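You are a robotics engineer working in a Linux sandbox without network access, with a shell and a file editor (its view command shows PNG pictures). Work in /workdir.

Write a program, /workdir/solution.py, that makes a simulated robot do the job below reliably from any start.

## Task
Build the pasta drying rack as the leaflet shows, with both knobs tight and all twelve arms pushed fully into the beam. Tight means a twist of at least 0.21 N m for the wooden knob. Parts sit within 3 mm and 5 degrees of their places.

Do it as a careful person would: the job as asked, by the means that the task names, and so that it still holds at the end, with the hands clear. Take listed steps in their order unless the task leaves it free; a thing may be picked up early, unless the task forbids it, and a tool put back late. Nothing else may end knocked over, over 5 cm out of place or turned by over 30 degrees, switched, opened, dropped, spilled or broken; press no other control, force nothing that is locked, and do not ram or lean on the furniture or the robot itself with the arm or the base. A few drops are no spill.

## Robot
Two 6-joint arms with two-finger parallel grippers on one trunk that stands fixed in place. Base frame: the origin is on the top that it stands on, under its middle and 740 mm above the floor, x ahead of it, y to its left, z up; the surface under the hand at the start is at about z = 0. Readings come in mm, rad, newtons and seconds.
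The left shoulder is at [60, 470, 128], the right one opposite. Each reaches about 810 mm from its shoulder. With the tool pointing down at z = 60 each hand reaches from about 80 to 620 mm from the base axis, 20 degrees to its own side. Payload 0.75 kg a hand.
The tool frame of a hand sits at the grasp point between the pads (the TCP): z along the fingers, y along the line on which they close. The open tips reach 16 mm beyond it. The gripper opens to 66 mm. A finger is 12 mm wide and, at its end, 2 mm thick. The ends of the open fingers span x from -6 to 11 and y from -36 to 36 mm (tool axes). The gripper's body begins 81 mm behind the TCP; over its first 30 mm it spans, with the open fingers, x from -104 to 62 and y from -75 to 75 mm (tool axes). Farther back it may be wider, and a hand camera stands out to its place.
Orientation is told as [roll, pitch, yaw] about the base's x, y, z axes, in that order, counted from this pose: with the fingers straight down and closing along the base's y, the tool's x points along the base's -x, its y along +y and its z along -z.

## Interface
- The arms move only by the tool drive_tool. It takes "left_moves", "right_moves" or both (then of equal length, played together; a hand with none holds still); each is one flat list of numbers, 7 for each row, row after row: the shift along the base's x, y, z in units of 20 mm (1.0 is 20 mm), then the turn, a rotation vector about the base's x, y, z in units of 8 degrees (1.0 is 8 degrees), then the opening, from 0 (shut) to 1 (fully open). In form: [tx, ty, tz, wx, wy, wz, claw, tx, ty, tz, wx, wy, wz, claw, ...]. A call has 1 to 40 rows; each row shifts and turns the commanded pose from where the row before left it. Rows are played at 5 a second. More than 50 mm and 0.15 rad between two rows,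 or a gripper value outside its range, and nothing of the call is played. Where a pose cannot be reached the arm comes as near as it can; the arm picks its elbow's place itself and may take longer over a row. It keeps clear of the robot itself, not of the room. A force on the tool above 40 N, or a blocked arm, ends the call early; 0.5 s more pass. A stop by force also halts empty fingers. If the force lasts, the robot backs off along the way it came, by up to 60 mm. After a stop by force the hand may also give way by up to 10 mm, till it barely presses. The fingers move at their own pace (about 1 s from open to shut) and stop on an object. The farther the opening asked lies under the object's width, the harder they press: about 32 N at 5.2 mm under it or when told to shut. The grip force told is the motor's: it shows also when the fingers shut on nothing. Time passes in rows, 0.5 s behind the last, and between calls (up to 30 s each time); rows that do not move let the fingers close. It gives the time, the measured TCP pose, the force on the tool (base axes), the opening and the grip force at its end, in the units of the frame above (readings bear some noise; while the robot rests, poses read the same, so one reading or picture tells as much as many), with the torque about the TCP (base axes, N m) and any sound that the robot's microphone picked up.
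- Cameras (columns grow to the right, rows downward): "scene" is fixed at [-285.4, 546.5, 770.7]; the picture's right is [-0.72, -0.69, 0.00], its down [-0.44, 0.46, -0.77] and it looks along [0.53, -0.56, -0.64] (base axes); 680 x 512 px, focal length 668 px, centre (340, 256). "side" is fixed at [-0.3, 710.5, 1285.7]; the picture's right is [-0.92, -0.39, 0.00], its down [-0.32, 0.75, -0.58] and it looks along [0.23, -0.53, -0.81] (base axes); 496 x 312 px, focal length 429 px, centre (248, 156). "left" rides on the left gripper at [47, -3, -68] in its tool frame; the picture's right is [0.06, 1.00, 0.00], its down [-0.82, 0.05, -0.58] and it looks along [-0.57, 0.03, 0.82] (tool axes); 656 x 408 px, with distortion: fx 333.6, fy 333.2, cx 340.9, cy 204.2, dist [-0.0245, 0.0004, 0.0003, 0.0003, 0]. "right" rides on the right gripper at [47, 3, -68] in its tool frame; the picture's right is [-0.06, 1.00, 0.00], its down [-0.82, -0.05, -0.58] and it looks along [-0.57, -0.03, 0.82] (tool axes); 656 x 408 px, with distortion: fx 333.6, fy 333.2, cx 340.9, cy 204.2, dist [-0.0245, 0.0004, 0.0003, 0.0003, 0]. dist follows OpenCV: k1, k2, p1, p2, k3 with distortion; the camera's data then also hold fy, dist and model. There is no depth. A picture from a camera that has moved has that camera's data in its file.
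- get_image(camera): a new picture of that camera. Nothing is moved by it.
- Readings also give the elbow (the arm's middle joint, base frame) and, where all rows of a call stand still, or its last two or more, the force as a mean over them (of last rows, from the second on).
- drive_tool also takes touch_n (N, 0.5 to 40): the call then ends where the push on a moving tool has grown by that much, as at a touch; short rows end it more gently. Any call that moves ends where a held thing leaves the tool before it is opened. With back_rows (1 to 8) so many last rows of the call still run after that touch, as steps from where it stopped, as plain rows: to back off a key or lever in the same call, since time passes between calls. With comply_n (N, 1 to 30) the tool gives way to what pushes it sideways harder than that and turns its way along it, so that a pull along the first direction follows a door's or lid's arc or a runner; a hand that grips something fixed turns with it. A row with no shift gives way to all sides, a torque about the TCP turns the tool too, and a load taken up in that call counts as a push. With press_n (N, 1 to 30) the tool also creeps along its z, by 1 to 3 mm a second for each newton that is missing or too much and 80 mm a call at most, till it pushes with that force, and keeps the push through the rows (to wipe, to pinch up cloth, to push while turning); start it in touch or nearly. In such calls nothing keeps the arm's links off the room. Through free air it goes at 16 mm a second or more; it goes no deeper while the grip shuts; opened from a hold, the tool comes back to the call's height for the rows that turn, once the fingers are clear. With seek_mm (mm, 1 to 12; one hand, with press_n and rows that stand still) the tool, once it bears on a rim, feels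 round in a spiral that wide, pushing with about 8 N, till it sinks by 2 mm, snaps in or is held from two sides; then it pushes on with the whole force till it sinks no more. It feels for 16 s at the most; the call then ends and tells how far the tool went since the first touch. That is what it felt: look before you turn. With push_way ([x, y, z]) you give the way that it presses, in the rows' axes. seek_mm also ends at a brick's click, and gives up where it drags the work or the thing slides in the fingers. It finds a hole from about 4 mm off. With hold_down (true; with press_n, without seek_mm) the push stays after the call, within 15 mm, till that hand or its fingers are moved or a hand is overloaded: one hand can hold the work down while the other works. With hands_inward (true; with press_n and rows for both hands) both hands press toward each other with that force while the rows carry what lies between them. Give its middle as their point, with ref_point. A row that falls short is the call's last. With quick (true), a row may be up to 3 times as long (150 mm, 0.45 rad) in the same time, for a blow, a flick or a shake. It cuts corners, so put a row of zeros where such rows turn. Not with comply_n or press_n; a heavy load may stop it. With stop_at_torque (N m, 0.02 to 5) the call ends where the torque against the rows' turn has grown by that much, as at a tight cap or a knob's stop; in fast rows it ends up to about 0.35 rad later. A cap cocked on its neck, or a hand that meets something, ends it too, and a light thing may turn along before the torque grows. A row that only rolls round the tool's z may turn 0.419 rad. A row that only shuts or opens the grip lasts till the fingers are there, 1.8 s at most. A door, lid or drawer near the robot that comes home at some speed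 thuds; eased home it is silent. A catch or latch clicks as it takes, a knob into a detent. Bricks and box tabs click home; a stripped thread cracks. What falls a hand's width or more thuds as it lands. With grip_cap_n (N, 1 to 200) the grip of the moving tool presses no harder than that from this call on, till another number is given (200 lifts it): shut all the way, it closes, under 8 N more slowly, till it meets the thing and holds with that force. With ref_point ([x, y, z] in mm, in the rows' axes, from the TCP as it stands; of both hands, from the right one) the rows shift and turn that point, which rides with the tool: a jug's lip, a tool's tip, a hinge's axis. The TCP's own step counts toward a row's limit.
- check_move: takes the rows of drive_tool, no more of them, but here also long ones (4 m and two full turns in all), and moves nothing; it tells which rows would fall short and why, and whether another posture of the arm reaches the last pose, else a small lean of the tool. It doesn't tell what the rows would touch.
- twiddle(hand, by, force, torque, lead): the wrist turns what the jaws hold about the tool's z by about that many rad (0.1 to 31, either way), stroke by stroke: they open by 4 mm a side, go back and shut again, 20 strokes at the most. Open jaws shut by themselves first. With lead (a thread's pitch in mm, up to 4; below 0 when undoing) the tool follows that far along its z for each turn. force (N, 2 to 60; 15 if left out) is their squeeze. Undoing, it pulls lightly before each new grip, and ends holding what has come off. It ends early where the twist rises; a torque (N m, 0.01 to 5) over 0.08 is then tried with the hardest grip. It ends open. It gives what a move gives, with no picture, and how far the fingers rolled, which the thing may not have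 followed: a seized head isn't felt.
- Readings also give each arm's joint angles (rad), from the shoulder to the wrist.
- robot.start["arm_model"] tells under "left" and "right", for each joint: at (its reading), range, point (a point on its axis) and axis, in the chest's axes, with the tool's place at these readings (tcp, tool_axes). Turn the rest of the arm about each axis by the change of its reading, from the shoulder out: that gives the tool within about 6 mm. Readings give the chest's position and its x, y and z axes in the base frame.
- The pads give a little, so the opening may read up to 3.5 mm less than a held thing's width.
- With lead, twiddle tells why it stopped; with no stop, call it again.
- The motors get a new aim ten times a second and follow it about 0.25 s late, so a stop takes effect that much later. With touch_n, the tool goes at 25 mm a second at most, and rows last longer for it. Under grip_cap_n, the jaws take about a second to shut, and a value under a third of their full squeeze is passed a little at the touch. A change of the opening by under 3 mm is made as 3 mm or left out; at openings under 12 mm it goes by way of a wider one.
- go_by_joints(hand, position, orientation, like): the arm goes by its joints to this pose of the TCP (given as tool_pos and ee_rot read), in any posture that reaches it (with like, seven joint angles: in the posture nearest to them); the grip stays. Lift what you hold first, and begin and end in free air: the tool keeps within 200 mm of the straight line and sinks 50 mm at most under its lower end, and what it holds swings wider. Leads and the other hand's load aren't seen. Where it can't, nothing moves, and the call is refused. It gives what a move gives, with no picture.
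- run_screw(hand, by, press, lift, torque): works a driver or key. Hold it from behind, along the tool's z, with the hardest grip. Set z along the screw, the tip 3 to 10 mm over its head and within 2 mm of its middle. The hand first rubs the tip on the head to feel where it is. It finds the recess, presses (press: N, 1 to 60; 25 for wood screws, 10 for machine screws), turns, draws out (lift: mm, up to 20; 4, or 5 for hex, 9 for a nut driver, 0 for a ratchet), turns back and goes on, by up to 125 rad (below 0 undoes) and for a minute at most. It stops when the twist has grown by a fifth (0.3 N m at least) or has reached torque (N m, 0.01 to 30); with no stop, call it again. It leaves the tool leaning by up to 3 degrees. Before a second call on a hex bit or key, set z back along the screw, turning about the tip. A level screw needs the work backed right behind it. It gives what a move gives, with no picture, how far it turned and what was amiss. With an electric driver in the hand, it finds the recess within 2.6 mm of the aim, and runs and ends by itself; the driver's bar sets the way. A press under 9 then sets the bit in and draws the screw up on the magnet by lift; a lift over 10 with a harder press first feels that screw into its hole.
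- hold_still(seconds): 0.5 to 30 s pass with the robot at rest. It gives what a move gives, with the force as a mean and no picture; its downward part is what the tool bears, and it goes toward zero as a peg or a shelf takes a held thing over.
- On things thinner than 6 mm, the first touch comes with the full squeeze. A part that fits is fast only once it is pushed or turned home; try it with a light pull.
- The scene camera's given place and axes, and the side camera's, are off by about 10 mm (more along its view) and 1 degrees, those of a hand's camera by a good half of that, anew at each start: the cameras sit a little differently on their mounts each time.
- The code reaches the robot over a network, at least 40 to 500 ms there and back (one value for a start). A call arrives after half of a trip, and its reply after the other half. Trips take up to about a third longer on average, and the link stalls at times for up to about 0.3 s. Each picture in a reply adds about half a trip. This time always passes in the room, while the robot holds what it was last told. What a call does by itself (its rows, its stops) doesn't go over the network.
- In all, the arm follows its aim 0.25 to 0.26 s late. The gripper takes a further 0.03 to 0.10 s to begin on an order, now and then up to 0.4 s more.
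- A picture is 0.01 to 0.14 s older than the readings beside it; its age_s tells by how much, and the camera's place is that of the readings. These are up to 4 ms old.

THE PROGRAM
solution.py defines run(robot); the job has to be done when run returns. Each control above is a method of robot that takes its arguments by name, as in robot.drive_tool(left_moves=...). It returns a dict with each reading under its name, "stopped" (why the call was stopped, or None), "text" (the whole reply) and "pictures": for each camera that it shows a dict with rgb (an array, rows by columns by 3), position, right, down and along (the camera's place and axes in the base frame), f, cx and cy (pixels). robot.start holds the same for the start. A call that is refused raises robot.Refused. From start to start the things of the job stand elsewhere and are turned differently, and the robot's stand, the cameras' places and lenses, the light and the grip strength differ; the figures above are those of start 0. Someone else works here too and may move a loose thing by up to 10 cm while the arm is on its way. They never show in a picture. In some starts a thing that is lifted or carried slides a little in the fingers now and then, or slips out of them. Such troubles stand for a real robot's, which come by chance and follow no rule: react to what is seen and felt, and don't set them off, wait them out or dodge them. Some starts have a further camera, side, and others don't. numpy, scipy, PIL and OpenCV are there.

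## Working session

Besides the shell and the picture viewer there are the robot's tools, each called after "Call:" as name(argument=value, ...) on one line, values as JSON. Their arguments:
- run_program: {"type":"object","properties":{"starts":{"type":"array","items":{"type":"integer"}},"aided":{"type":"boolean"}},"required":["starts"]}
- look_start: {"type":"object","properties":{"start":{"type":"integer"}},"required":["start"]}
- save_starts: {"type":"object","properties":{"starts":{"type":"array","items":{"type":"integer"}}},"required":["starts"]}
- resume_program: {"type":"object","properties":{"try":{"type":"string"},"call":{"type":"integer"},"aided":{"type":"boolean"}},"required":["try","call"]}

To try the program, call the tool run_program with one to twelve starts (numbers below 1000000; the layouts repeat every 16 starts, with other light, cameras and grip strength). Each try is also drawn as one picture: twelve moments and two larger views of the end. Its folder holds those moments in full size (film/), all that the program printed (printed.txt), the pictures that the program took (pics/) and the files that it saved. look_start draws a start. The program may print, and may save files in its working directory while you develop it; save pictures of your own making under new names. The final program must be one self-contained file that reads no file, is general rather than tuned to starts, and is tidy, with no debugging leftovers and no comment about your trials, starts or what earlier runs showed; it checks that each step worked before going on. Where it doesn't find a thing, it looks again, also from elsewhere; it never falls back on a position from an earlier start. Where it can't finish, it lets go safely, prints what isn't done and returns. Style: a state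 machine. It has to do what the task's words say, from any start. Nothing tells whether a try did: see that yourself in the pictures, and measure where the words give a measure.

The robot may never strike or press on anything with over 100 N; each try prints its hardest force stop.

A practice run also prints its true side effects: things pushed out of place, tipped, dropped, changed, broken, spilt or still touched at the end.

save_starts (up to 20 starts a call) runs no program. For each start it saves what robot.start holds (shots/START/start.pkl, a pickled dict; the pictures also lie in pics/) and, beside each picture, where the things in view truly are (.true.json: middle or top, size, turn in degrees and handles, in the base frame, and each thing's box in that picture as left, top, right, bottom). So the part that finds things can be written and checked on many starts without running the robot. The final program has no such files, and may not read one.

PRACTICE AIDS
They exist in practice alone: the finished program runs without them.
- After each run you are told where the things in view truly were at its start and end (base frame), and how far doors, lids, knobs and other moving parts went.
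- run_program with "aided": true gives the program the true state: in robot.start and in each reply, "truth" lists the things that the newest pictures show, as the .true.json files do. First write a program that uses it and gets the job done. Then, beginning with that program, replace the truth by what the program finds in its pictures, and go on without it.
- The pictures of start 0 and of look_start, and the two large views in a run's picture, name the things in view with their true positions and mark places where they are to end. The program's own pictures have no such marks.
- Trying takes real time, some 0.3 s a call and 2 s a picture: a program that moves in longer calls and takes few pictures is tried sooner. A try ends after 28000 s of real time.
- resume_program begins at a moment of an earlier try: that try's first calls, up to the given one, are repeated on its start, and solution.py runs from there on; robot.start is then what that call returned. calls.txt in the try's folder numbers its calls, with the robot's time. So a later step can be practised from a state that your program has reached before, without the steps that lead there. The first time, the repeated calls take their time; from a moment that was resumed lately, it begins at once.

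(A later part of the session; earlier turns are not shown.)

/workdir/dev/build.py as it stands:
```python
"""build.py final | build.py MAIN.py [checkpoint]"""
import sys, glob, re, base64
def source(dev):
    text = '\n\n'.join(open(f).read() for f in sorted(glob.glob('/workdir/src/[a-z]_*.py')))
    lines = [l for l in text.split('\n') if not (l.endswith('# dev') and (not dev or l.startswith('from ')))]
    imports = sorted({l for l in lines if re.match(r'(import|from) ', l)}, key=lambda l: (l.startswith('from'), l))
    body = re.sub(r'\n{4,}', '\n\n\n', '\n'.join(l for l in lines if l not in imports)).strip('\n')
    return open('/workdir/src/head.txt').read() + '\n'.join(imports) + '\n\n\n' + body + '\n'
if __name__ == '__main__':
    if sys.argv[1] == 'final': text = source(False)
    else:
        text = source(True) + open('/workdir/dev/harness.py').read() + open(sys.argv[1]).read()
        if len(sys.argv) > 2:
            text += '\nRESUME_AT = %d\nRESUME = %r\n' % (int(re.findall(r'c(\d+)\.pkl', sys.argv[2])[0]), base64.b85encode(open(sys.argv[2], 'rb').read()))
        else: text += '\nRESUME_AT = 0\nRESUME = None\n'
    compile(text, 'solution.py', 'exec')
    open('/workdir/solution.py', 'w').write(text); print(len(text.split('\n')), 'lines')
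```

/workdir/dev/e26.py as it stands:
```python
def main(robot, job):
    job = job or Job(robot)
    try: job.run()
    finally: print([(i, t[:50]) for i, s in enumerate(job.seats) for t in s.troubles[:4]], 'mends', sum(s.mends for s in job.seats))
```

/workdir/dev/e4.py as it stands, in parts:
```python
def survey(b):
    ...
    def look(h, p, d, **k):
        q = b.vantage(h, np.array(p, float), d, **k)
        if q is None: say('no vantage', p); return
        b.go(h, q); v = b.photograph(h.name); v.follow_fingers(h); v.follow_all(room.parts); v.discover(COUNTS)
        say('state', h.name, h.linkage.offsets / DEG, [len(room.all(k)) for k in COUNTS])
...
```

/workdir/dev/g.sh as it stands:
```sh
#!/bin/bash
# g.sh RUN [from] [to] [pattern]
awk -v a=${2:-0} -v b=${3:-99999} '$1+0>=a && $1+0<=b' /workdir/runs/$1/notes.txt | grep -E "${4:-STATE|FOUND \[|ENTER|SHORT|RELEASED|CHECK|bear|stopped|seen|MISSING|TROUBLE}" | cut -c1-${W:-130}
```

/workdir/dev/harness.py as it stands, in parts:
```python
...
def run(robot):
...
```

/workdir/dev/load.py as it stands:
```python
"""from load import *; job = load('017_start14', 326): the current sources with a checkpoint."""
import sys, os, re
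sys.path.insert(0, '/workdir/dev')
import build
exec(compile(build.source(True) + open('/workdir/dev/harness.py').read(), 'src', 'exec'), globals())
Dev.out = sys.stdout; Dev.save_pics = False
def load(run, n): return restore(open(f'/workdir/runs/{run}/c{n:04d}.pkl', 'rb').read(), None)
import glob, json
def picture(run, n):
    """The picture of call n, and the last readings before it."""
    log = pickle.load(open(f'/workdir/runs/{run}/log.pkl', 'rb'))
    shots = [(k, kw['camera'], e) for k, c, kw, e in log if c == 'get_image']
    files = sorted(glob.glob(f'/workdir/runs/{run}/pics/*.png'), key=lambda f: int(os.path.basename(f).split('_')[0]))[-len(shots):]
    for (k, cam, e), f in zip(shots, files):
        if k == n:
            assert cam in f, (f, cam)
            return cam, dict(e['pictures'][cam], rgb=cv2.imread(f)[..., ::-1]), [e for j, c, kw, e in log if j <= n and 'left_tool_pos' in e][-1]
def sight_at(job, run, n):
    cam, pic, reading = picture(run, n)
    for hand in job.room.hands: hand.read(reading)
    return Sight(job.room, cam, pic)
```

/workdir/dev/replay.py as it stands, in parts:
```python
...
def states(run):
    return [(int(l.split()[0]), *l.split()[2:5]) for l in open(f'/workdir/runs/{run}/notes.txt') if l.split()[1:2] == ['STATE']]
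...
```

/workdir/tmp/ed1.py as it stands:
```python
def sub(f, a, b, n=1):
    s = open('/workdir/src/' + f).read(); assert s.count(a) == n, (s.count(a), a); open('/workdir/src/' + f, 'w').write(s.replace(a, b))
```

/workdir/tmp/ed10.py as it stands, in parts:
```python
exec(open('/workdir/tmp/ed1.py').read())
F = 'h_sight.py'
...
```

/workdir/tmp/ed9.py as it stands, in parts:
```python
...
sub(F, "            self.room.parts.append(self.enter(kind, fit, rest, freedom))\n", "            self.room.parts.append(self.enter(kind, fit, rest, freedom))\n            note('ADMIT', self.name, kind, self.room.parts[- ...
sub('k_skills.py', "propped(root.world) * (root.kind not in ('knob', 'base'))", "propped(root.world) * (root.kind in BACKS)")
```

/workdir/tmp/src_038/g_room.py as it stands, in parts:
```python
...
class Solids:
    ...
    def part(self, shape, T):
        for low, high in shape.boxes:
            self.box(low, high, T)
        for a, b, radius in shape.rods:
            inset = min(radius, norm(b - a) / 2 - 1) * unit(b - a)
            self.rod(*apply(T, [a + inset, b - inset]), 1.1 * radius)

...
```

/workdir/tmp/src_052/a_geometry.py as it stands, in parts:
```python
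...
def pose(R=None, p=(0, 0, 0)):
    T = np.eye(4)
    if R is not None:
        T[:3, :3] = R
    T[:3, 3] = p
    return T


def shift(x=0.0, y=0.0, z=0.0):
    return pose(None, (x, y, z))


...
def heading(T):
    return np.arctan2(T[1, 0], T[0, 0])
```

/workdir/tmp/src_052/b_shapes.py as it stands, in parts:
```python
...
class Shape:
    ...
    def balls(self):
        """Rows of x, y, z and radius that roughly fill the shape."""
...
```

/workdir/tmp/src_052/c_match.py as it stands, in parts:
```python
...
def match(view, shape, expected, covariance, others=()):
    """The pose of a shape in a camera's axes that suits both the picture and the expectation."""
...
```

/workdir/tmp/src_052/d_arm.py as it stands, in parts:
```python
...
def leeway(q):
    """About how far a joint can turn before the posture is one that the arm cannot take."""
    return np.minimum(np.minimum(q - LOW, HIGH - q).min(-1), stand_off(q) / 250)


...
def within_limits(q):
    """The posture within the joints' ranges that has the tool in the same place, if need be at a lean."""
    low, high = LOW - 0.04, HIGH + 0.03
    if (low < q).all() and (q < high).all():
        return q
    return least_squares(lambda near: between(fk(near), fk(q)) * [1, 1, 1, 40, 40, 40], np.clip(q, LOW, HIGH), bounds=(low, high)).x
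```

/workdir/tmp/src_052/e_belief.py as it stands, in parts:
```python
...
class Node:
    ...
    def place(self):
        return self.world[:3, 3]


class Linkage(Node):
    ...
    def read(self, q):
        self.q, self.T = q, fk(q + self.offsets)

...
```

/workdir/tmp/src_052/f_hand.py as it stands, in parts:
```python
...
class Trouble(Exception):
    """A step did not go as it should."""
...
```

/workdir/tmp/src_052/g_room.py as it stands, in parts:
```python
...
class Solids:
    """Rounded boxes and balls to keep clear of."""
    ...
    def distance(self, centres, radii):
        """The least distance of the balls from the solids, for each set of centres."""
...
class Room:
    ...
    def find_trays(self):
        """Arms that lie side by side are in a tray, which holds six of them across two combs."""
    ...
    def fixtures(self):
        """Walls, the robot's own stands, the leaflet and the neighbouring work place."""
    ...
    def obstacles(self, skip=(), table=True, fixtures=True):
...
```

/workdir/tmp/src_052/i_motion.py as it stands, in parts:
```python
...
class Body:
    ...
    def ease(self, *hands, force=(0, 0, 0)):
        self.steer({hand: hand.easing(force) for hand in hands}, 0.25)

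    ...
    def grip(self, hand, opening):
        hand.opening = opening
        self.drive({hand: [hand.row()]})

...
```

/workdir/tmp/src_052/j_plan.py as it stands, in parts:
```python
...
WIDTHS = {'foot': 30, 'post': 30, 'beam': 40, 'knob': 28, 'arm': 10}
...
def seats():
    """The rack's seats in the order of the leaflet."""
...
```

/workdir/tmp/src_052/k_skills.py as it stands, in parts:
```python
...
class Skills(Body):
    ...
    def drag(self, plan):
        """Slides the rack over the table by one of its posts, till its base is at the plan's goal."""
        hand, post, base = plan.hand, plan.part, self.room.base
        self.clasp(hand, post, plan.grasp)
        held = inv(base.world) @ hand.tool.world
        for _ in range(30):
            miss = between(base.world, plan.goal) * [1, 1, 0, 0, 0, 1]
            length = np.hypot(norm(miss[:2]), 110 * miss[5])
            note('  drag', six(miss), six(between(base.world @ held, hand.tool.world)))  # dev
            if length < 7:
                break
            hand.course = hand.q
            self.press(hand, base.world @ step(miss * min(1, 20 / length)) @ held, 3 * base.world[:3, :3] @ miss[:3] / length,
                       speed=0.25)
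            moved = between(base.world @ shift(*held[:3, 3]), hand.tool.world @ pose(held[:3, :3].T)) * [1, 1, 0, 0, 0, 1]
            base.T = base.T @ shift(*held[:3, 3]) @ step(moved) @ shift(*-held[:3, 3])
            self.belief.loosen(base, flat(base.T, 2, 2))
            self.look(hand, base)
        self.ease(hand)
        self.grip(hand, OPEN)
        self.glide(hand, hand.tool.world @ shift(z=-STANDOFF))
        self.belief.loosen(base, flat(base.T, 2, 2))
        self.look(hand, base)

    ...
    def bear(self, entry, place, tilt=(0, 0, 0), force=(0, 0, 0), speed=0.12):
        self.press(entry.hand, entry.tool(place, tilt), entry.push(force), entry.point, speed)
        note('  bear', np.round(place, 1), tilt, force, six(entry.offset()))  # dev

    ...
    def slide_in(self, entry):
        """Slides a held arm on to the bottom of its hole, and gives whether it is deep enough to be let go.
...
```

```bash
cd /workdir && W=110 dev/g.sh 052_start82 954 1216 'ENTER|slide' ; W=120 dev/g.sh 052_start82 954 980 'follow.*(beam|arm 2[0-9])|bear|seen|slide' | cut -c1-110 | grep -v 'follow' ; W=120 dev/g.sh 052_start84 358 379 'follow.*knob|bear|seen|drive|settle' | cut -c1-125
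```

```text
969 ENTER arm [-0.6 -0.8 -1.8 | 0.1 2.4 0.0]
972   slide False yielded 5.2 depth 6.5
975   slide False yielded 6.5 depth 9.5
978   slide False yielded 9.5 depth 9.8
981   slide True yielded 10.4 depth 9.9
984   slide True yielded 10.6 depth 9.4
987   slide True yielded 10.6 depth 9.0
990   slide True yielded 10.3 depth 9.0
993   slide True yielded 10.1 depth 8.9
996   slide True yielded 9.8 depth 8.8
999   slide True yielded 10.0 depth 8.8
1013 ENTER arm [-2.8 -1.2 -0.4 | 0.1 7.7 -0.0]
1027 ENTER arm [-1.7 -2.1 -1.5 | 0.2 6.0 0.1]
1041 ENTER arm [-1.9 -1.3 1.8 | 0.3 7.8 -0.1]
1083 ENTER arm [-0.4 1.6 1.8 | 1.1 6.6 -0.6]
1098 ENTER arm [2.3 -1.1 -4.2 | 0.4 0.6 -0.2]
1101   slide False yielded 4.3 depth 3.3
1104   slide True yielded 6.6 depth 3.2
1107   slide True yielded 3.6 depth 7.9
1110   slide False yielded 8.1 depth 7.8
1113   slide True yielded 9.1 depth 7.8
1116   slide True yielded 9.6 depth 6.5
1119   slide True yielded 8.7 depth 6.8
1122   slide True yielded 8.9 depth 6.4
1125   slide True yielded 8.6 depth 6.1
1128   slide True yielded 8.6 depth 5.7
1141 ENTER arm [-2.4 -1.1 4.1 | 0.4 8.6 0.1]
1155 ENTER arm [-0.9 -0.8 4.1 | 0.3 8.6 -0.3]
1198 ENTER arm [1.4 -1.1 -4.4 | 0.1 0.7 -0.3]
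1201   slide False yielded 2.0 depth 8.7
1204   slide False yielded 2.4 depth 14.0
1207   slide False yielded 7.2 depth 14.1
1210   slide True yielded 9.5 depth 14.0
958   seen [-26.9 1.2 21.0 | 0.1 14.9 -0.1]
961   seen [-7.0 -0.4 15.2 | -0.7 21.8 -0.4]
963   bear [-3  0 -3] (0, 15, 0) [ 0.  0. -1.] [-3.3 -0.9 -4.0 | 0.3 15.2 -0.3]
964   bear [-1.   1.5 -4. ] (0, 15, 0) [ 0.  0. -1.] [-3.4 -0.5 -5.5 | 0.1 15.4 -0.2]
965   bear [ 1.  -1.5 -4. ] (0, 15, 0) [ 0.2  0.  -1. ] [-3.4 -0.8 -5.2 | 0.4 15.6 0.1]
966   bear [ 2  0 -4] (0, 15, 0) [ 0.2  0.  -1. ] [-2.9 -0.6 -6.1 | 0.5 15.9 0.1]
967   bear [ 2  0 -5] (0, 0, 0) [ 0.2  0.  -1. ] [-0.7 -0.8 -8.3 | 0.2 0.8 -0.2]
969   seen [-0.6 -0.8 -1.8 | 0.1 2.4 0.0]
972   seen [-0.6 -1.1 -6.5 | 0.3 0.9 -0.5]
972   slide False yielded 5.2 depth 6.5
975   seen [-1.1 -1.3 -9.5 | -0.1 1.2 -0.3]
975   slide False yielded 6.5 depth 9.5
978   seen [-1.4 -1.2 -9.8 | 0.2 1.6 -0.1]
978   slide False yielded 9.5 depth 9.8
358 drive_tool {'right_moves': 1} t659.1 p[280.3, -85.0, 301.8] F[7.0, 13.3, 6.5] M[0.23, -0.03, 0.04] gap26.5 
358   settle right [1.0 -0.5 -0.1 | -0.3 0.0 0.1]
359 drive_tool {'right_moves': 5} t660.9 p[279.5, -84.9, 291.5] F[8.1, 13.5, 7.4] M[-0.19, 0.27, 0.02] gap26.5 
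359   bear [ 2.5  0.  -1. ] (0, 15, 0) [ 0.  0. -1.] [3.0 -1.7 -1.1 | -0.1 15.0 -0.1]
360 drive_tool {'right_moves': 5} t662.7 p[281.4, -84.4, 291.1] F[-5.5, -8.2, -4.6] M[-0.22, 0.03, -0.03] gap26.5 
360   bear [ 0.5  1.5 -1. ] (0, 15, 0) [ 0.  0. -1.] [1.3 -0.8 -1.5 | -0.2 15.0 0.0]
361 drive_tool {'right_moves': 4} t664.2 p[281.8, -80.4, 291.1] F[-5.1, -10.1, -5.7] M[0.31, -0.06, 0.0] gap26.5 
361   bear [-2.  -1.5 -1.5] (0, 15, 0) [-0.2  0.  -1. ] [-2.0 -2.9 -1.6 | -0.1 14.9 -0.0]
362 drive_tool {'right_moves': 1} t665.2 p[284.8, -79.1, 291.5] F[-6.5, -9.8, -5.9] M[0.26, -0.18, -0.01] gap26.5 
362   bear [-5.   0.  -1.5] (0, 15, 0) [-0.2  0.  -1. ] [-4.7 -1.4 -1.4 | -0.1 14.9 0.0]
363 drive_tool {'right_moves': 19} t669.8 p[290.1, -74.2, 289.2] F[-9.1, -15.3, -11.2] M[0.32, -0.03, 0.03] gap26.5 
363   bear [-5  0 -2] (0, 0, 0) [-0.2  0.  -1. ] [-5.9 -0.9 -3.1 | -0.1 -0.1 0.3]
364 drive_tool {'right_moves': 6} t671.8 p[287.0, -78.2, 286.9] F[10.4, 18.5, 11.1] M[-0.18, 0.2, 0.06] gap26.4 
364   bear [ 0  0 -4] (0, 0, 0) [ 0.  0. -2.] [-1.0 -0.5 -5.5 | -0.0 -0.2 0.5]
365   follow left knob 21 n39 s1.00 p1.00 e9.00 ok  [-0.2 -0.8 0.1 | -0.1 0.3 -0.0] chi 2
366   follow right knob 21 n39 s1.00 p1.00 e9.00 ok  [-0.4 -0.1 0.1 | -0.0 0.0 0.0] chi 5
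366   seen [-0.4 -0.9 -5.4 | 0.1 -0.7 0.8]
367 drive_tool {'right_moves': 1} t674.1 p[286.8, -78.2, 285.7] F[7.5, 12.6, 5.8] M[-0.32, -0.07, 0.02] gap26.4 
367   bear [-0.4 -0.9 -4. ] (0, 0, 0) (0, 0, -2) [-0.3 -1.2 -6.4 | 0.0 -0.6 0.5]
368 drive_tool {'right_moves': 1} t675.1 p[286.5, -78.0, 285.7] F[-1.2, -1.4, -0.7] M[0.01, -0.11, -0.04] gap26.4 
369 drive_tool {'right_moves': 14} t678.7 p[286.5, -78.8, 287.7] F[-6.1, -9.2, -7.4] M[0.24, -0.05, 0.02] gap26.3 
370 drive_tool {'right_moves': 1} t679.7 p[286.0, -79.3, 291.3] F[-8.2, -12.8, -10.0] M[0.23, -0.2, -0.07] gap26.3 
371 drive_tool {'right_moves': 1} t681.3 p[285.4, -80.1, 292.8] F[0.4, 0.9, 2.1] M[-0.17, -0.01, 0.01] gap44.3 heard: th
372 drive_tool {'right_moves': 5} t683.1 p[285.9, -79.1, 301.4] F[-9.2, -14.4, -10.7] M[0.22, -0.25, -0.06] gap44.3 
373 drive_tool {'right_moves': 14} t686.7 p[286.2, -79.2, 302.1] F[-3.4, -5.2, -3.2] M[0.03, -0.12, -0.04] gap44.3 
374   follow right knob 21 n60 s0.61 p0.18 e9.00 NO  [-0.8 1.5 -8.2 | -0.0 0.2 0.0] chi 12
374   settle right [-1.1 -1.1 -25.6 | 0.0 -0.5 -0.0]
375 drive_tool {'right_moves': 6} t689.3 p[285.2, -81.1, 277.5] F[10.6, 16.6, 9.2] M[-0.24, 0.25, 0.07] gap44.3 
375   settle right [-0.5 0.7 -1.0 | -0.0 -0.1 -0.2]
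376 drive_tool {'right_moves': 1} t690.2 p[285.1, -81.2, 275.5] F[10.7, 16.7, 8.9] M[-0.2, 0.24, 0.04] gap44.3 
376   settle right [-0.6 0.8 0.9 | 0.1 -0.1 -0.2]
377 drive_tool {'right_moves': 1} t691.4 p[284.9, -79.9, 277.6] F[-6.4, -10.0, -7.5] M[0.26, -0.08, 0.03] gap44.3 
377   settle right [-0.2 -0.6 -0.9 | -0.3 0.4 0.3]
378 drive_tool {'right_moves': 1} t693.0 p[284.6, -79.9, 280.2] F[-3.4, -5.4, 0.8] M[-0.11, -0.12, -0.04] gap6.6 
379 drive_tool {'left_moves': 24} t698.6 p[311.5, 532.5, 310.9] F[1.8, -1.1, -5.5] M[0.03, -0.34, -0.05] gap66.0 
```

```bash
cd /workdir; cat dev/dry.py; ls -la tmp/dry | head; for f in dev/t6*.py dev/t5[5-9].py; do echo "$f: $(head -c 110 $f | tr '\n' ' ')"; done; grep -l "dry" dev/*.py
```

```text
"""Runs solution.py against a kinematic stand-in (start pictures only) to catch plain bugs."""
import sys, os, pickle, runpy, numpy as np, kin
from scipy.spatial.transform import Rotation as Rot
class Dry:
    class Refused(Exception): pass
    def __init__(s, st):
        s.start = st; s.was = {}; s.T = {h: kin.read_pose(st, h) for h in kin.SH}; s.gap = {h: st[h + '_finger_gap'] for h in kin.SH}; s.t = 0
    def reply(s):
        r = dict(s.start, stopped=None, text='', pictures={}, clock=s.t)
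        for h, T in s.T.items():
            q = kin.ik(h, T)[0] * kin.SG[h]
            r.update({h + '_tool_pos': T[:3, 3].round(1).tolist(), h + '_ee_rot': Rot.from_matrix(T[:3, :3] @ kin.DOWN).as_euler('xyz'), h + '_joint angles': np.insert(q, 2, 0), h + '_finger_gap': s.gap[h]})
        return r
    def drive_tool(s, **kw):
        for h in kin.SH:
            rows = np.reshape(kw.get(h + '_moves', []), (-1, 7)); assert len(rows) <= 40
            for r in rows:
                assert np.linalg.norm(r[:3]) <= 2.5 and np.linalg.norm(r[3:6]) * np.radians(8) <= (.15 if r[:3].any() else .419), r
                s.T[h] = kin.pose(kin.rmat(r[3:6] * np.radians(8)) @ s.T[h][:3, :3], s.T[h][:3, 3] + 20 * r[:3]); s.gap[h] = 66 * r[6] if r[6] else (s.gap[h] - 19 if s.was.get(h) else s.gap[h]); s.was[h] = r[6]; s.t += .2
        s.t += .6
        return s.reply()
    def get_image(s, camera): return {'pictures': {camera: s.start['pictures'][camera]}}
    def __getattr__(s, n): return lambda **kw: s.reply()
os.makedirs('/workdir/tmp/dry', exist_ok=True); os.chdir('/workdir/tmp/dry'); os.system('rm -f *')
g = {'__name__': 'sol'}; exec(compile(open('/workdir/solution.py').read(), '/workdir/solution.py', 'exec'), g)
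st = pickle.load(open(f'/workdir/shots/{sys.argv[1]}/start.pkl', 'rb'))
if len(sys.argv) > 2:
    st.update({k: v for k, v in [e for n, c, kw, e in pickle.load(open(f'/workdir/runs/{sys.argv[2]}/log.pkl', 'rb')) if n <= g['RESUME_AT'] and 'clock' in e][-1].items() if k != 'pictures'})
g['Sight'].follow = lambda *a, **k: True
g['run'](Dry(st))
total 2172
drwxr-xr-x  2 agent agent   4096 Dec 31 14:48 .
drwxr-xr-x 12 agent agent   4096 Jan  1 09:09 ..
-rw-r--r--  1 agent agent   5299 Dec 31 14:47 c0000.pkl
-rw-r--r--  1 agent agent  55951 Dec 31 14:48 c0022.pkl
-rw-r--r--  1 agent agent  70252 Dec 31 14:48 c0024.pkl
-rw-r--r--  1 agent agent  86927 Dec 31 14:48 c0026.pkl
-rw-r--r--  1 agent agent  86950 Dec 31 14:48 c0029.pkl
-rw-r--r--  1 agent agent  86966 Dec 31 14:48 c0032.pkl
-rw-r--r--  1 agent agent  86886 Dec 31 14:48 c0035.pkl
dev/t6.py: from util import * from scipy.optimize import least_squares O=[o for o in pickle.load(open('../tmp/armpose.pkl
dev/t60.py: import sys; sys.path.insert(0, '/workdir/dev') from load import * job = load('048_start18', 563); h = job.room
dev/t61.py: import glob, re, collections tot = 0 for d in sorted(glob.glob('/workdir/runs/0*')):     try: L = open(d + '/n
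dev/t62.py: import sys; sys.path.insert(0, '/workdir/dev') from load import * for s, a, b in ((16, 216, 300), (19, 146, 17
dev/t63.py: import glob,sys,collections run=sys.argv[1] c=collections.defaultdict(lambda:[0,0]); c2=collections.defaultdic
dev/t64.py: import pickle,sys,re,glob,numpy as np run=sys.argv[1]; a,b=int(sys.argv[2]),int(sys.argv[3]) log=pickle.load(o
dev/t65.py: """t65 RUN a b: when the base truly moved""" import pickle,sys,numpy as np run=sys.argv[1]; a,b=int(sys.argv[2
dev/t66.py: """t66 RUN KIND: z and x traces of failed entries""" import glob,sys,re run,kind=sys.argv[1:3]; want=sys.argv[
dev/t67.py: from load import * for run in ('047','048','049'):   for d in sorted(glob.glob(f'/workdir/runs/{run}_start*'))
dev/t68.py: from load import * job=load('049_start26',394); job.room.last_seen={} h=job.plan.hand print(np.round(h.q,2), '
dev/t69.py: from load import * run='049_start27' job=load(run,480); T=job.plan.hand.origin; print(np.round(T[:3],2).tolist
dev/t55.py: """proof of accepted checks by kind""" import glob, re, sys, numpy as np, collections acc = collections.defaul
dev/t56.py: import sys; sys.path.insert(0, '/workdir/dev') from load import * for s in (18, 21, 22, 23, 24, 25, 26, 27):  
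dev/t57.py: import sys; sys.path.insert(0, '/workdir/dev') from load import * log = pickle.load(open('/workdir/runs/048_st
dev/t58.py: """proof of the load in the helper's views""" import glob, re, sys, numpy as np, collections acc = collections
dev/t59.py: import sys; sys.path.insert(0, '/workdir/dev') from load import * job = load('048_start18', 563); h = job.room
dev/dry.py
dev/t70.py
dev/util.py
```

```bash
cd /workdir && sed -n 1,59p src/f_hand.py; sed -n 1,118p src/e_belief.py
```

```text
from e_belief import *  # dev


# ---------------------------------------------------------------- the hands

OPEN = 66.0                                                   # the widest gap between the fingers
LEVERS = np.array([520, 520, 430, 200, 220, 120])              # mm that the hand sweeps per radian of each joint
STIFFNESS = np.array([43, 265, 227, 10, 37, 10.4]) * 1000     # N mm per radian
SLACK = spread(0.7, 0.2)                                       # what the model of an arm leaves unexplained


class Trouble(Exception):
    """A step did not go as it should."""


def travel(a, b):
    return norm((a - b) * LEVERS, axis=-1)


def sag(q):
    """How far each joint's aim has to lead it to bear the arm's weight."""
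    L = links(q)
    axes, origins = np.einsum('...jab,jb->...ja', L[..., :3, :3], AXES), L[..., :3, 3]
    gripper = origins[..., 5:, :] + 90 * L[..., 5:, :3, 0]
    moments = np.cross(axes, gripper - origins)[..., 2]
    moments[..., 1] += 0.8 * np.cross(axes[..., 1, :], origins[..., 2, :])[..., 2]
    return moments * [0, 0.5, 0.5, 1.2, 0.6, 0] * DEG / 300


def play(q):
    """How far friction lets each joint trail its aim. The shoulder's grows with its load."""
    return np.array([0.17, 0.33, 0.38, 0.15, 0.18, 0.22]) * DEG + np.abs(sag(q)) * [0, 0.5, 0, 0, 0, 0]


ARM_BALLS = {1: [(0, 0, z, 32) for z in range(120, 271, 50)] + [(30, 0, 300, 50), (0, 30, 300, 26), (0, -30, 300, 26)],
             2: [(0, 0, 0, 62)] + [(x, 0, 0, 55) for x in range(60, 301, 60)],
             4: [(45, 0, 0, 46)]}
BODY_BALLS = [(0, -35, -98, 33), (0, 0, -110, 40), (0, 35, -98, 33), (53, 0, -76, 16), (32, 0, -88, 14),
              (-50, 0, -122, 24), (-82, 0, -110, 35)]
FINGER_BALLS = [(1, 1.5, 13, 3), (6, 1.5, 13, 3), (0, 3.5, 6, 4.5), (7, 3.5, 6, 4.5), (-2, 5.5, -3, 6), (7, 5.5, -3, 6),
                (-4, 9, -15, 8.5), (7, 9, -15, 8.5), (-7, 13, -30, 12), (6, 13, -30, 12), (0, 18, -55, 23), (0, 22, -85, 25)]


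class Hand:
    """One arm with its gripper and camera: its readings, its estimated pose and the rows that move it."""

    def __init__(self, name, belief, start):
        self.name, self.belief = name, belief
        self.side = 1 if name == 'left' else -1
        self.stand = belief.add(Node(shift(60, 470 * self.side, 128)), spread((5, 5, 3), 0.4))
        self.linkage = belief.add(Linkage(self.stand), np.diag(np.square(np.array([1.2, 0.6, 0.6, 2.5, 1.8, 2.2]) * DEG)))
        self.tool = belief.add(Node(np.eye(4), self.linkage), SLACK)
        self.read(start)
        mount = inv(self.tool.world) @ View(start['pictures'][name]).given
        self.camera = belief.add(Node(mount, self.tool), spread((3.5, 3.5, 6), 0.45))
        self.opening, self.width = OPEN, 0.0   # the gap asked for, and the width of what is gripped
        self.load, self.origin = None, None    # the part that rides with the tool, and where it lay
        self.forget_aim()
        self.samples += 8
from d_arm import *  # dev
from types import SimpleNamespace


# ---------------------------------------------------------------- what is known of where things are

class Node:
    """An estimated pose, given in the axes of its parent (or of the base frame)."""

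    def __init__(self, T, parent=None):
        self.T, self.parent, self.index = T, parent, None

    def motion(self):
        return np.eye(6)

    def nudge(self, xi):
        self.T = self.T @ step(xi)

    @property
    def world(self):
        return self.T if self.parent is None else self.parent.world @ self.T

    @property
    def place(self):
        return self.world[:3, 3]


class Linkage(Node):
    """An arm from shoulder to tool. What is estimated is how far its joint readings are off."""

    def __init__(self, parent):
        super().__init__(np.eye(4), parent)
        self.q, self.offsets = np.zeros(6), np.zeros(6)

    def read(self, q):
        self.q, self.T = q, fk(q + self.offsets)

    def motion(self):
        return jacobian(self.q + self.offsets)

    def nudge(self, xi):
        self.offsets = self.offsets + xi
        self.read(self.q)


class Belief:
    """One Kalman filter over a tree of poses: arms, cameras and parts."""

    def __init__(self):
        self.nodes, self.P = [], np.zeros((0, 0))

    def add(self, node, covariance):
        node.index = slice(len(self.P), len(self.P) + 6)
        self.nodes.append(node)
        self.P = np.pad(self.P, (0, 6))
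        self.loosen(node, covariance)
        return node

    def loosen(self, node, covariance):
        self.P[node.index, node.index] += covariance

    def fade(self, node, keep, covariance):
        """Forgets part of what is known of a node, towards the given covariance."""
        self.P[node.index] *= keep
        self.P[:, node.index] *= keep
        self.loosen(node, (1 - keep ** 2) * covariance)

    def reset(self, node, T, covariance, parent=None):
        node.T, node.parent = T, parent
        self.fade(node, 0.0, covariance)

    def locate(self, node):
        """A node's pose in the base frame, and how it moves with the state."""
        if node is None:
            return np.eye(4), np.zeros((6, len(self.P)))
        T, J = self.locate(node.parent)
        J = adjoint(inv(node.T)) @ J
        J[:, node.index] += node.motion()
        return T @ node.T, J

    def relative(self, origin, node):
        (A, JA), (B, JB) = self.locate(origin), self.locate(node)
        T = inv(A) @ B
        return T, JB - adjoint(inv(T)) @ JA

    def predict(self, origin, node):
        T, J = self.relative(origin, node)
        return T, J @ self.P @ J.T

    def innovation(self, origin, node, fit, noise):
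        T, J = self.relative(origin, node)
        axes, rows = np.linalg.qr(fit.rows)
        H = rows @ J
        return H, axes.T @ fit.values - rows @ between(fit.T, T), np.eye(len(H)) + rows @ noise @ rows.T + H @ self.P @ H.T

    def surprise(self, origin, node, fit, noise):
        """The squared Mahalanobis distance of a measurement from what is expected."""
        _, miss, S = self.innovation(origin, node, fit, noise)
        return float(miss @ np.linalg.solve(S, miss))

    def measure(self, origin, node, fit, noise):
        H, miss, S = self.innovation(origin, node, fit, noise)
        gain = np.linalg.solve(S, H @ self.P).T
        change = gain @ miss
        self.P -= gain @ S @ gain.T
        self.P = (self.P + self.P.T) / 2 + np.diag((0.03 * change) ** 2)   # room for the error of linearising
        for each in self.nodes:
            each.nudge(change[each.index])

    def tether(self, node, T, covariance):
        """Takes in that a node cannot stray far from the pose T."""
        self.measure(node.parent, node, SimpleNamespace(T=T, rows=1000 * np.eye(6), values=np.zeros(6)), covariance)


def turned(covariance, R):
    """A pose covariance given in outer axes, in those of a thing whose orientation is R."""
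    A = adjoint(pose(R.T))
    return A @ covariance @ A.T
```

```bash
cd /workdir && python3 - <<'E'
exec(open('tmp/ed1.py').read())
sub('k_skills.py', """        self.ease(hand)
        self.grip(hand, WIDTHS[seat.kind] + 14)""", """        self.ease(hand, force=-1.5 * EZ * (seat.kind == 'knob'))
        self.grip(hand, WIDTHS[seat.kind] + (20 if seat.kind == 'knob' else 14))""")
E
cd dev && cat > t74.py <<'E'
"""Layout statistics from the surveys."""
from load import *
def first(run):
    for l in open(f'/workdir/runs/{run}/notes.txt'):
        if re.match(r'\d+ STATE (fetch|set_aside)', l): return int(l.split()[0])
RUNS=['051_start%d'%s for s in range(68,80)]+['052_start%d'%s for s in range(80,92)]
def jobs():
    out={}
    for r in RUNS[::-1]:
        k=int(r.split('start')[1])%16
        if k not in out:
            j=load(r,first(r))
            out[k]=(r,first(r))
    return out
if __name__=='__main__':
  for k,(r,n) in sorted(jobs().items()):
    room=load(r,n).room
    def f(T): return '%4d %4d %4d'%(T[0,3],T[1,3],(heading(T)/DEG+90)%180-90)
    big=[p for p in room.parts if p.kind!='arm']
    gap=min(room.obstacles([p],table=False,fixtures=False).distance(b[:,:3],b[:,3]) for p in big for b in [p.balls(p.world)])
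    gap2=min(Solids((o.shape,o.world) for o in room.parts if o is not p).distance(b[:,:3],b[:,3]) for p in big for b in [p.balls(p.world)])
    print(k,len(room.parts),'leaf',f(room.leaflet.world),'walls %d %d'%(room.back_wall,room.right_wall),'knobs',[p.place[:2].round().tolist() for p in room.all('knob')],'gap %.0f %.0f'%(gap,gap2))
E
python3 t74.py
```

```text
0 20 leaf  497 -124    2 walls 712 -642 knobs [[133.0, -322.0], [563.0, -378.0]] gap 20 20
1 20 leaf  511 -124    1 walls 716 -630 knobs [[107.0, -289.0], [539.0, -418.0]] gap 35 35
2 20 leaf  543 -203   -2 walls 756 -688 knobs [[373.0, -451.0], [578.0, -564.0]] gap -11 22
3 20 leaf  507 -114    0 walls 710 -636 knobs [[419.0, -348.0], [174.0, -365.0]] gap 21 21
4 20 leaf  550 -184    0 walls 752 -684 knobs [[557.0, -485.0], [211.0, -375.0]] gap 15 15
5 20 leaf  546 -153    0 walls 756 -690 knobs [[530.0, -409.0], [638.0, -620.0]] gap 16 16
6 20 leaf  545 -114    4 walls 762 -628 knobs [[590.0, -374.0], [246.0, -499.0]] gap 25 25
7 20 leaf  545 -169    0 walls 756 -682 knobs [[412.0, -344.0], [676.0, -541.0]] gap 16 16
8 20 leaf  506 -138    0 walls 710 -638 knobs [[108.0, -329.0], [484.0, -523.0]] gap -13 24
9 20 leaf  547 -178    0 walls 760 -680 knobs [[668.0, -563.0], [617.0, -511.0]] gap 20 20
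10 20 leaf  548 -197    0 walls 758 -688 knobs [[396.0, -258.0], [515.0, -490.0]] gap 21 21
11 20 leaf  552 -184    0 walls 756 -682 knobs [[516.0, -256.0], [507.0, -372.0]] gap 17 17
12 20 leaf  529 -188    1 walls 755 -680 knobs [[260.0, -588.0], [327.0, -537.0]] gap -11 18
13 18 leaf  529 -152    0 walls 756 -566 knobs [[305.0, -429.0], [558.0, -507.0]] gap 18 18
14 20 leaf  547  -87   -1 walls 759 -630 knobs [[445.0, -208.0], [509.0, -367.0]] gap 4 4
15 20 leaf  550 -181    1 walls 764 -686 knobs [[188.0, -140.0], [500.0, -453.0]] gap -11 20
```

```bash
cd /workdir/dev && cat > t75.py <<'E'
"""t75 FROM TO: the state machine on shuffled layouts with ideal motion and sight; shows planning dead ends."""
import load as L
from load import *
import t74, collections, time
from multiprocessing import Pool
SRC=[v for k,v in sorted(t74.jobs().items()) if k!=13]
ROOMS=[load(*v).room for v in SRC]
class Fit_:
    def proven(s,*a): return True
class Ideal(Job):
    def put(s,hand,q): hand.linkage.read(np.array(q)); hand.course=hand.q.copy(); hand.aim=hand.q.copy()
    def move(s,hand,path,speed=1.,force=None,point=None):
        if not np.isfinite(np.array(path)).all(): raise Trouble('NAN path')
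        if leeway(np.array(path)).min()<-0.03: s.events.append((s.state,s.seat.kind,'limit %.2f'%leeway(np.array(path)).min()))
        s.put(hand,within_limits(path[-1]))
    def ease(s,*a,**k): pass
    def roll(s,hand,angle,pace=0): s.put(hand,hand.q+angle*np.eye(6)[5])
    def grip(s,hand,o): hand.opening=o; hand.gap=o or hand.width-1
    def go(s,hand,goal):
        if hand.opening: hand.gap=hand.opening
        super().go(hand,goal)
    def glide(s,hand,*a,**k):
        if hand.opening: hand.gap=hand.opening
        super().glide(hand,*a,**k)
    def look(s,hand,doubted=None): return {p:True for p in s.room.parts}
    def unsettle(s): pass
    def tighten(s,hand): return .3
    def find_rack(s,hand): pass
    def face(s,*a,**k):
        ok=super().face(*a,**k)
        if not ok: s.events.append((s.state,s.seat.kind,'no vantage'))
        return ok
    def readings(s,seat):
        next(super().readings(seat),None); yield 0.
    def search(s):
        s.room.hints=[]; s.room.parts=list(s.everything); return 'choose'
def layout(seed):
    rng=np.random.default_rng(seed)
    while True:
        job=load(*SRC[rng.integers(len(SRC))]); job.__class__=Ideal; room=job.room
        old,room.parts,room.trays=room.parts,[],[]
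        tray_solids=Solids()
        def jit(T,mm,deg): return shift(*T[:3,3]+np.r_[rng.normal(0,mm,2),0])@pose(rz(rng.normal(0,deg)*DEG)@T[:3,:3])
        def level(p): return pose(rz(heading(p.world)),(*p.place[:2],0))@shift(z=RESTS[p.kind][0][2,3])
        def clear(p,fix):
            b=p.balls(p.world)
            return min(Solids((o.shape,o.world) for o in room.parts).distance(b[:,:3],b[:,3]),tray_solids.distance(b[:,:3],b[:,3]))>16 and room.fixtures().distance(b[:,:3],b[:,3])>fix and b[:,0].min()>5 and b[:,1].max()<350
        arms=[p for p in old if p.kind=='arm']; ok=True
        for side,group in ((1,arms[:6]),(-1,arms[6:])):
            for _ in range(200):
                o=[p for p in ROOMS[rng.integers(len(ROOMS))].all('arm') if p.place[1]*side>0]
                T=level(o[0]); T[:2,3]=np.mean([p.place[:2] for p in o],0); T=jit(T,15,5)
                for i,p in enumerate(group): p.T=T@shift(0,40*i-100)
                if all(clear(p,8) for p in group): break
            else: ok=False
            room.parts+=group; tray_solids.box((-45,-120,-19),(45,120,0),T)
        for kind in ('base','post','beam','foot','knob'):
            for i,p in enumerate(q for q in old if q.kind==kind):
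                for _ in range(150):
                    o=sorted(ROOMS[rng.integers(len(ROOMS))].all(kind),key=lambda q:q.place[1])[i]
                    p.T=jit(level(o),*{'knob':(60,0),'foot':(45,25),'beam':(35,15)}.get(kind,(20,5)))
                    if clear(p,12): break
                else: ok=False
                room.parts.append(p)
        if ok: break
    for p in room.parts: p.fit=Fit_()
    room.find_trays(); room.hints=[]; job.everything=list(room.parts); job.events=[]; job.state='choose'
    for s in job.seats: s.troubles=[]; s.detours=0
    for h in room.hands: job.put(h,h.home)
    return job
def one(seed):
    cv2.setNumThreads(1); t=time.time(); states=[]
    def hook(what,*a):
        if what=='STATE': states.append(a[0])
        if os.environ.get('V') and what in('STATE','TROUBLE'): print(what,*a)
        if what=='TROUBLE': job.events.append((job.state,job.seats.index(job.seat),str(a[0]), job.plan and (job.plan.part.kind, job.plan.part.place.round().tolist())))
    L.note=hook; job=layout(seed)
    import io,contextlib
    try:
        with contextlib.redirect_stdout(sys.stdout if os.environ.get('V') else io.StringIO()): job.run()
    except Exception: job.events.append(traceback.format_exc()[-400:])
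    return '%d %s aside %d %.0fs %s'%(seed,'ok' if all(s.done for s in job.seats) else 'FAIL',states.count('set_aside'),time.time()-t,dict(collections.Counter(map(str,job.events))))
if __name__=='__main__':
    seeds=range(*map(int,sys.argv[1:3])) if ',' not in sys.argv[1] else [int(v) for v in sys.argv[1].split(',') if v]
    with Pool(int(os.environ.get('P',2))) as pool:
        for line in pool.imap_unordered(one,seeds): print(line,flush=True)
E
OMP_NUM_THREADS=1 OPENBLAS_NUM_THREADS=1 timeout 400 python3 t75.py 0 4 2>&1 | cut -c1-600; cd ..; python3 dev/build.py dev/e26.py; rm -rf tmp/src_054; cp -r src tmp/src_054
```

```text
0 FAIL aside 0 1s {'n()\n                                                                                           ~~~~~~~^^\n  File "src", line 2326, in run\n  File "src", line 2521, in check\n  File "/workdir/dev/t75.py", line 34, in readings\n    next(super().readings(seat),None); yield 0.\n    ~~~~^^^^^^^^^^^^^^^^^^^^^^^^^^^^^\n  File "src", line 2275, in readings\nAttributeError: \'Fit_\' object has no attribute \'proof\'\n': 1}
2 FAIL aside 0 1s {'n()\n                                                                                           ~~~~~~~^^\n  File "src", line 2326, in run\n  File "src", line 2521, in check\n  File "/workdir/dev/t75.py", line 34, in readings\n    next(super().readings(seat),None); yield 0.\n    ~~~~^^^^^^^^^^^^^^^^^^^^^^^^^^^^^\n  File "src", line 2275, in readings\nAttributeError: \'Fit_\' object has no attribute \'proof\'\n': 1}
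1 FAIL aside 1 3s {'n()\n                                                                                           ~~~~~~~^^\n  File "src", line 2326, in run\n  File "src", line 2521, in check\n  File "/workdir/dev/t75.py", line 34, in readings\n    next(super().readings(seat),None); yield 0.\n    ~~~~^^^^^^^^^^^^^^^^^^^^^^^^^^^^^\n  File "src", line 2275, in readings\nAttributeError: \'Fit_\' object has no attribute \'proof\'\n': 1}
3 FAIL aside 1 4s {'n()\n                                                                                           ~~~~~~~^^\n  File "src", line 2326, in run\n  File "src", line 2521, in check\n  File "/workdir/dev/t75.py", line 34, in readings\n    next(super().readings(seat),None); yield 0.\n    ~~~~^^^^^^^^^^^^^^^^^^^^^^^^^^^^^\n  File "src", line 2275, in readings\nAttributeError: \'Fit_\' object has no attribute \'proof\'\n': 1}
2669 lines
```

```bash
cd /workdir/dev && sed -i 's/^class Fit_:/class Fit_:\n    proof=1; ends=[]/' t75.py && OMP_NUM_THREADS=1 OPENBLAS_NUM_THREADS=1 timeout 400 python3 t75.py 0 6 2>&1 | cut -c1-500; (OMP_NUM_THREADS=1 OPENBLAS_NUM_THREADS=1 nohup setsid nice python3 t75.py 6 260 > /workdir/tmp/lay1.txt 2>&1 &)
```

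```text
1 FAIL aside 3 34s {"('insert', 'foot', 'no vantage')": 1, "('insert', 7, 'the arm does not go in', ('arm', [116.0, 8.0, 243.0]))": 8}
0 FAIL aside 3 34s {"('insert', 7, 'the arm does not go in', ('arm', [109.0, 9.0, 243.0]))": 8}
3 FAIL aside 3 30s {"('insert', 7, 'the arm does not go in', ('arm', [109.0, 9.0, 243.0]))": 8}
2 FAIL aside 2 34s {"('insert', 7, 'the arm does not go in', ('arm', [109.0, 9.0, 243.0]))": 8}
4 FAIL aside 3 28s {"('insert', 7, 'the arm does not go in', ('arm', [109.0, 9.0, 243.0]))": 8}
5 FAIL aside 2 26s {"('insert', 7, 'the arm does not go in', ('arm', [109.0, 9.0, 243.0]))": 8}
```

```bash
cd /workdir/dev && pkill -f t75.py; python3 - <<'E'
t=open('t75.py').read()
t=t.replace("    def unsettle(s): pass\n","    def unsettle(s): pass\n    def slide_in(s,e): s.bear(e,(0,0,-e.depth)); return True\n    slide_home=slide_in\n")
open('t75.py','w').write(t)
E
echo done
```

```text
done
```

```bash
cd /workdir/dev && grep -c slide_in t75.py; OMP_NUM_THREADS=1 OPENBLAS_NUM_THREADS=1 timeout 400 python3 t75.py 0 6 2>&1 | cut -c1-500; (OMP_NUM_THREADS=1 OPENBLAS_NUM_THREADS=1 nohup setsid nice python3 t75.py 6 260 > /workdir/tmp/lay1.txt 2>&1 &)
```

```text
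2
0 ok aside 3 34s {}
1 ok aside 3 35s {"('insert', 'foot', 'no vantage')": 1}
3 ok aside 3 35s {}
2 ok aside 2 35s {}
5 ok aside 2 30s {}
4 ok aside 3 33s {}
```

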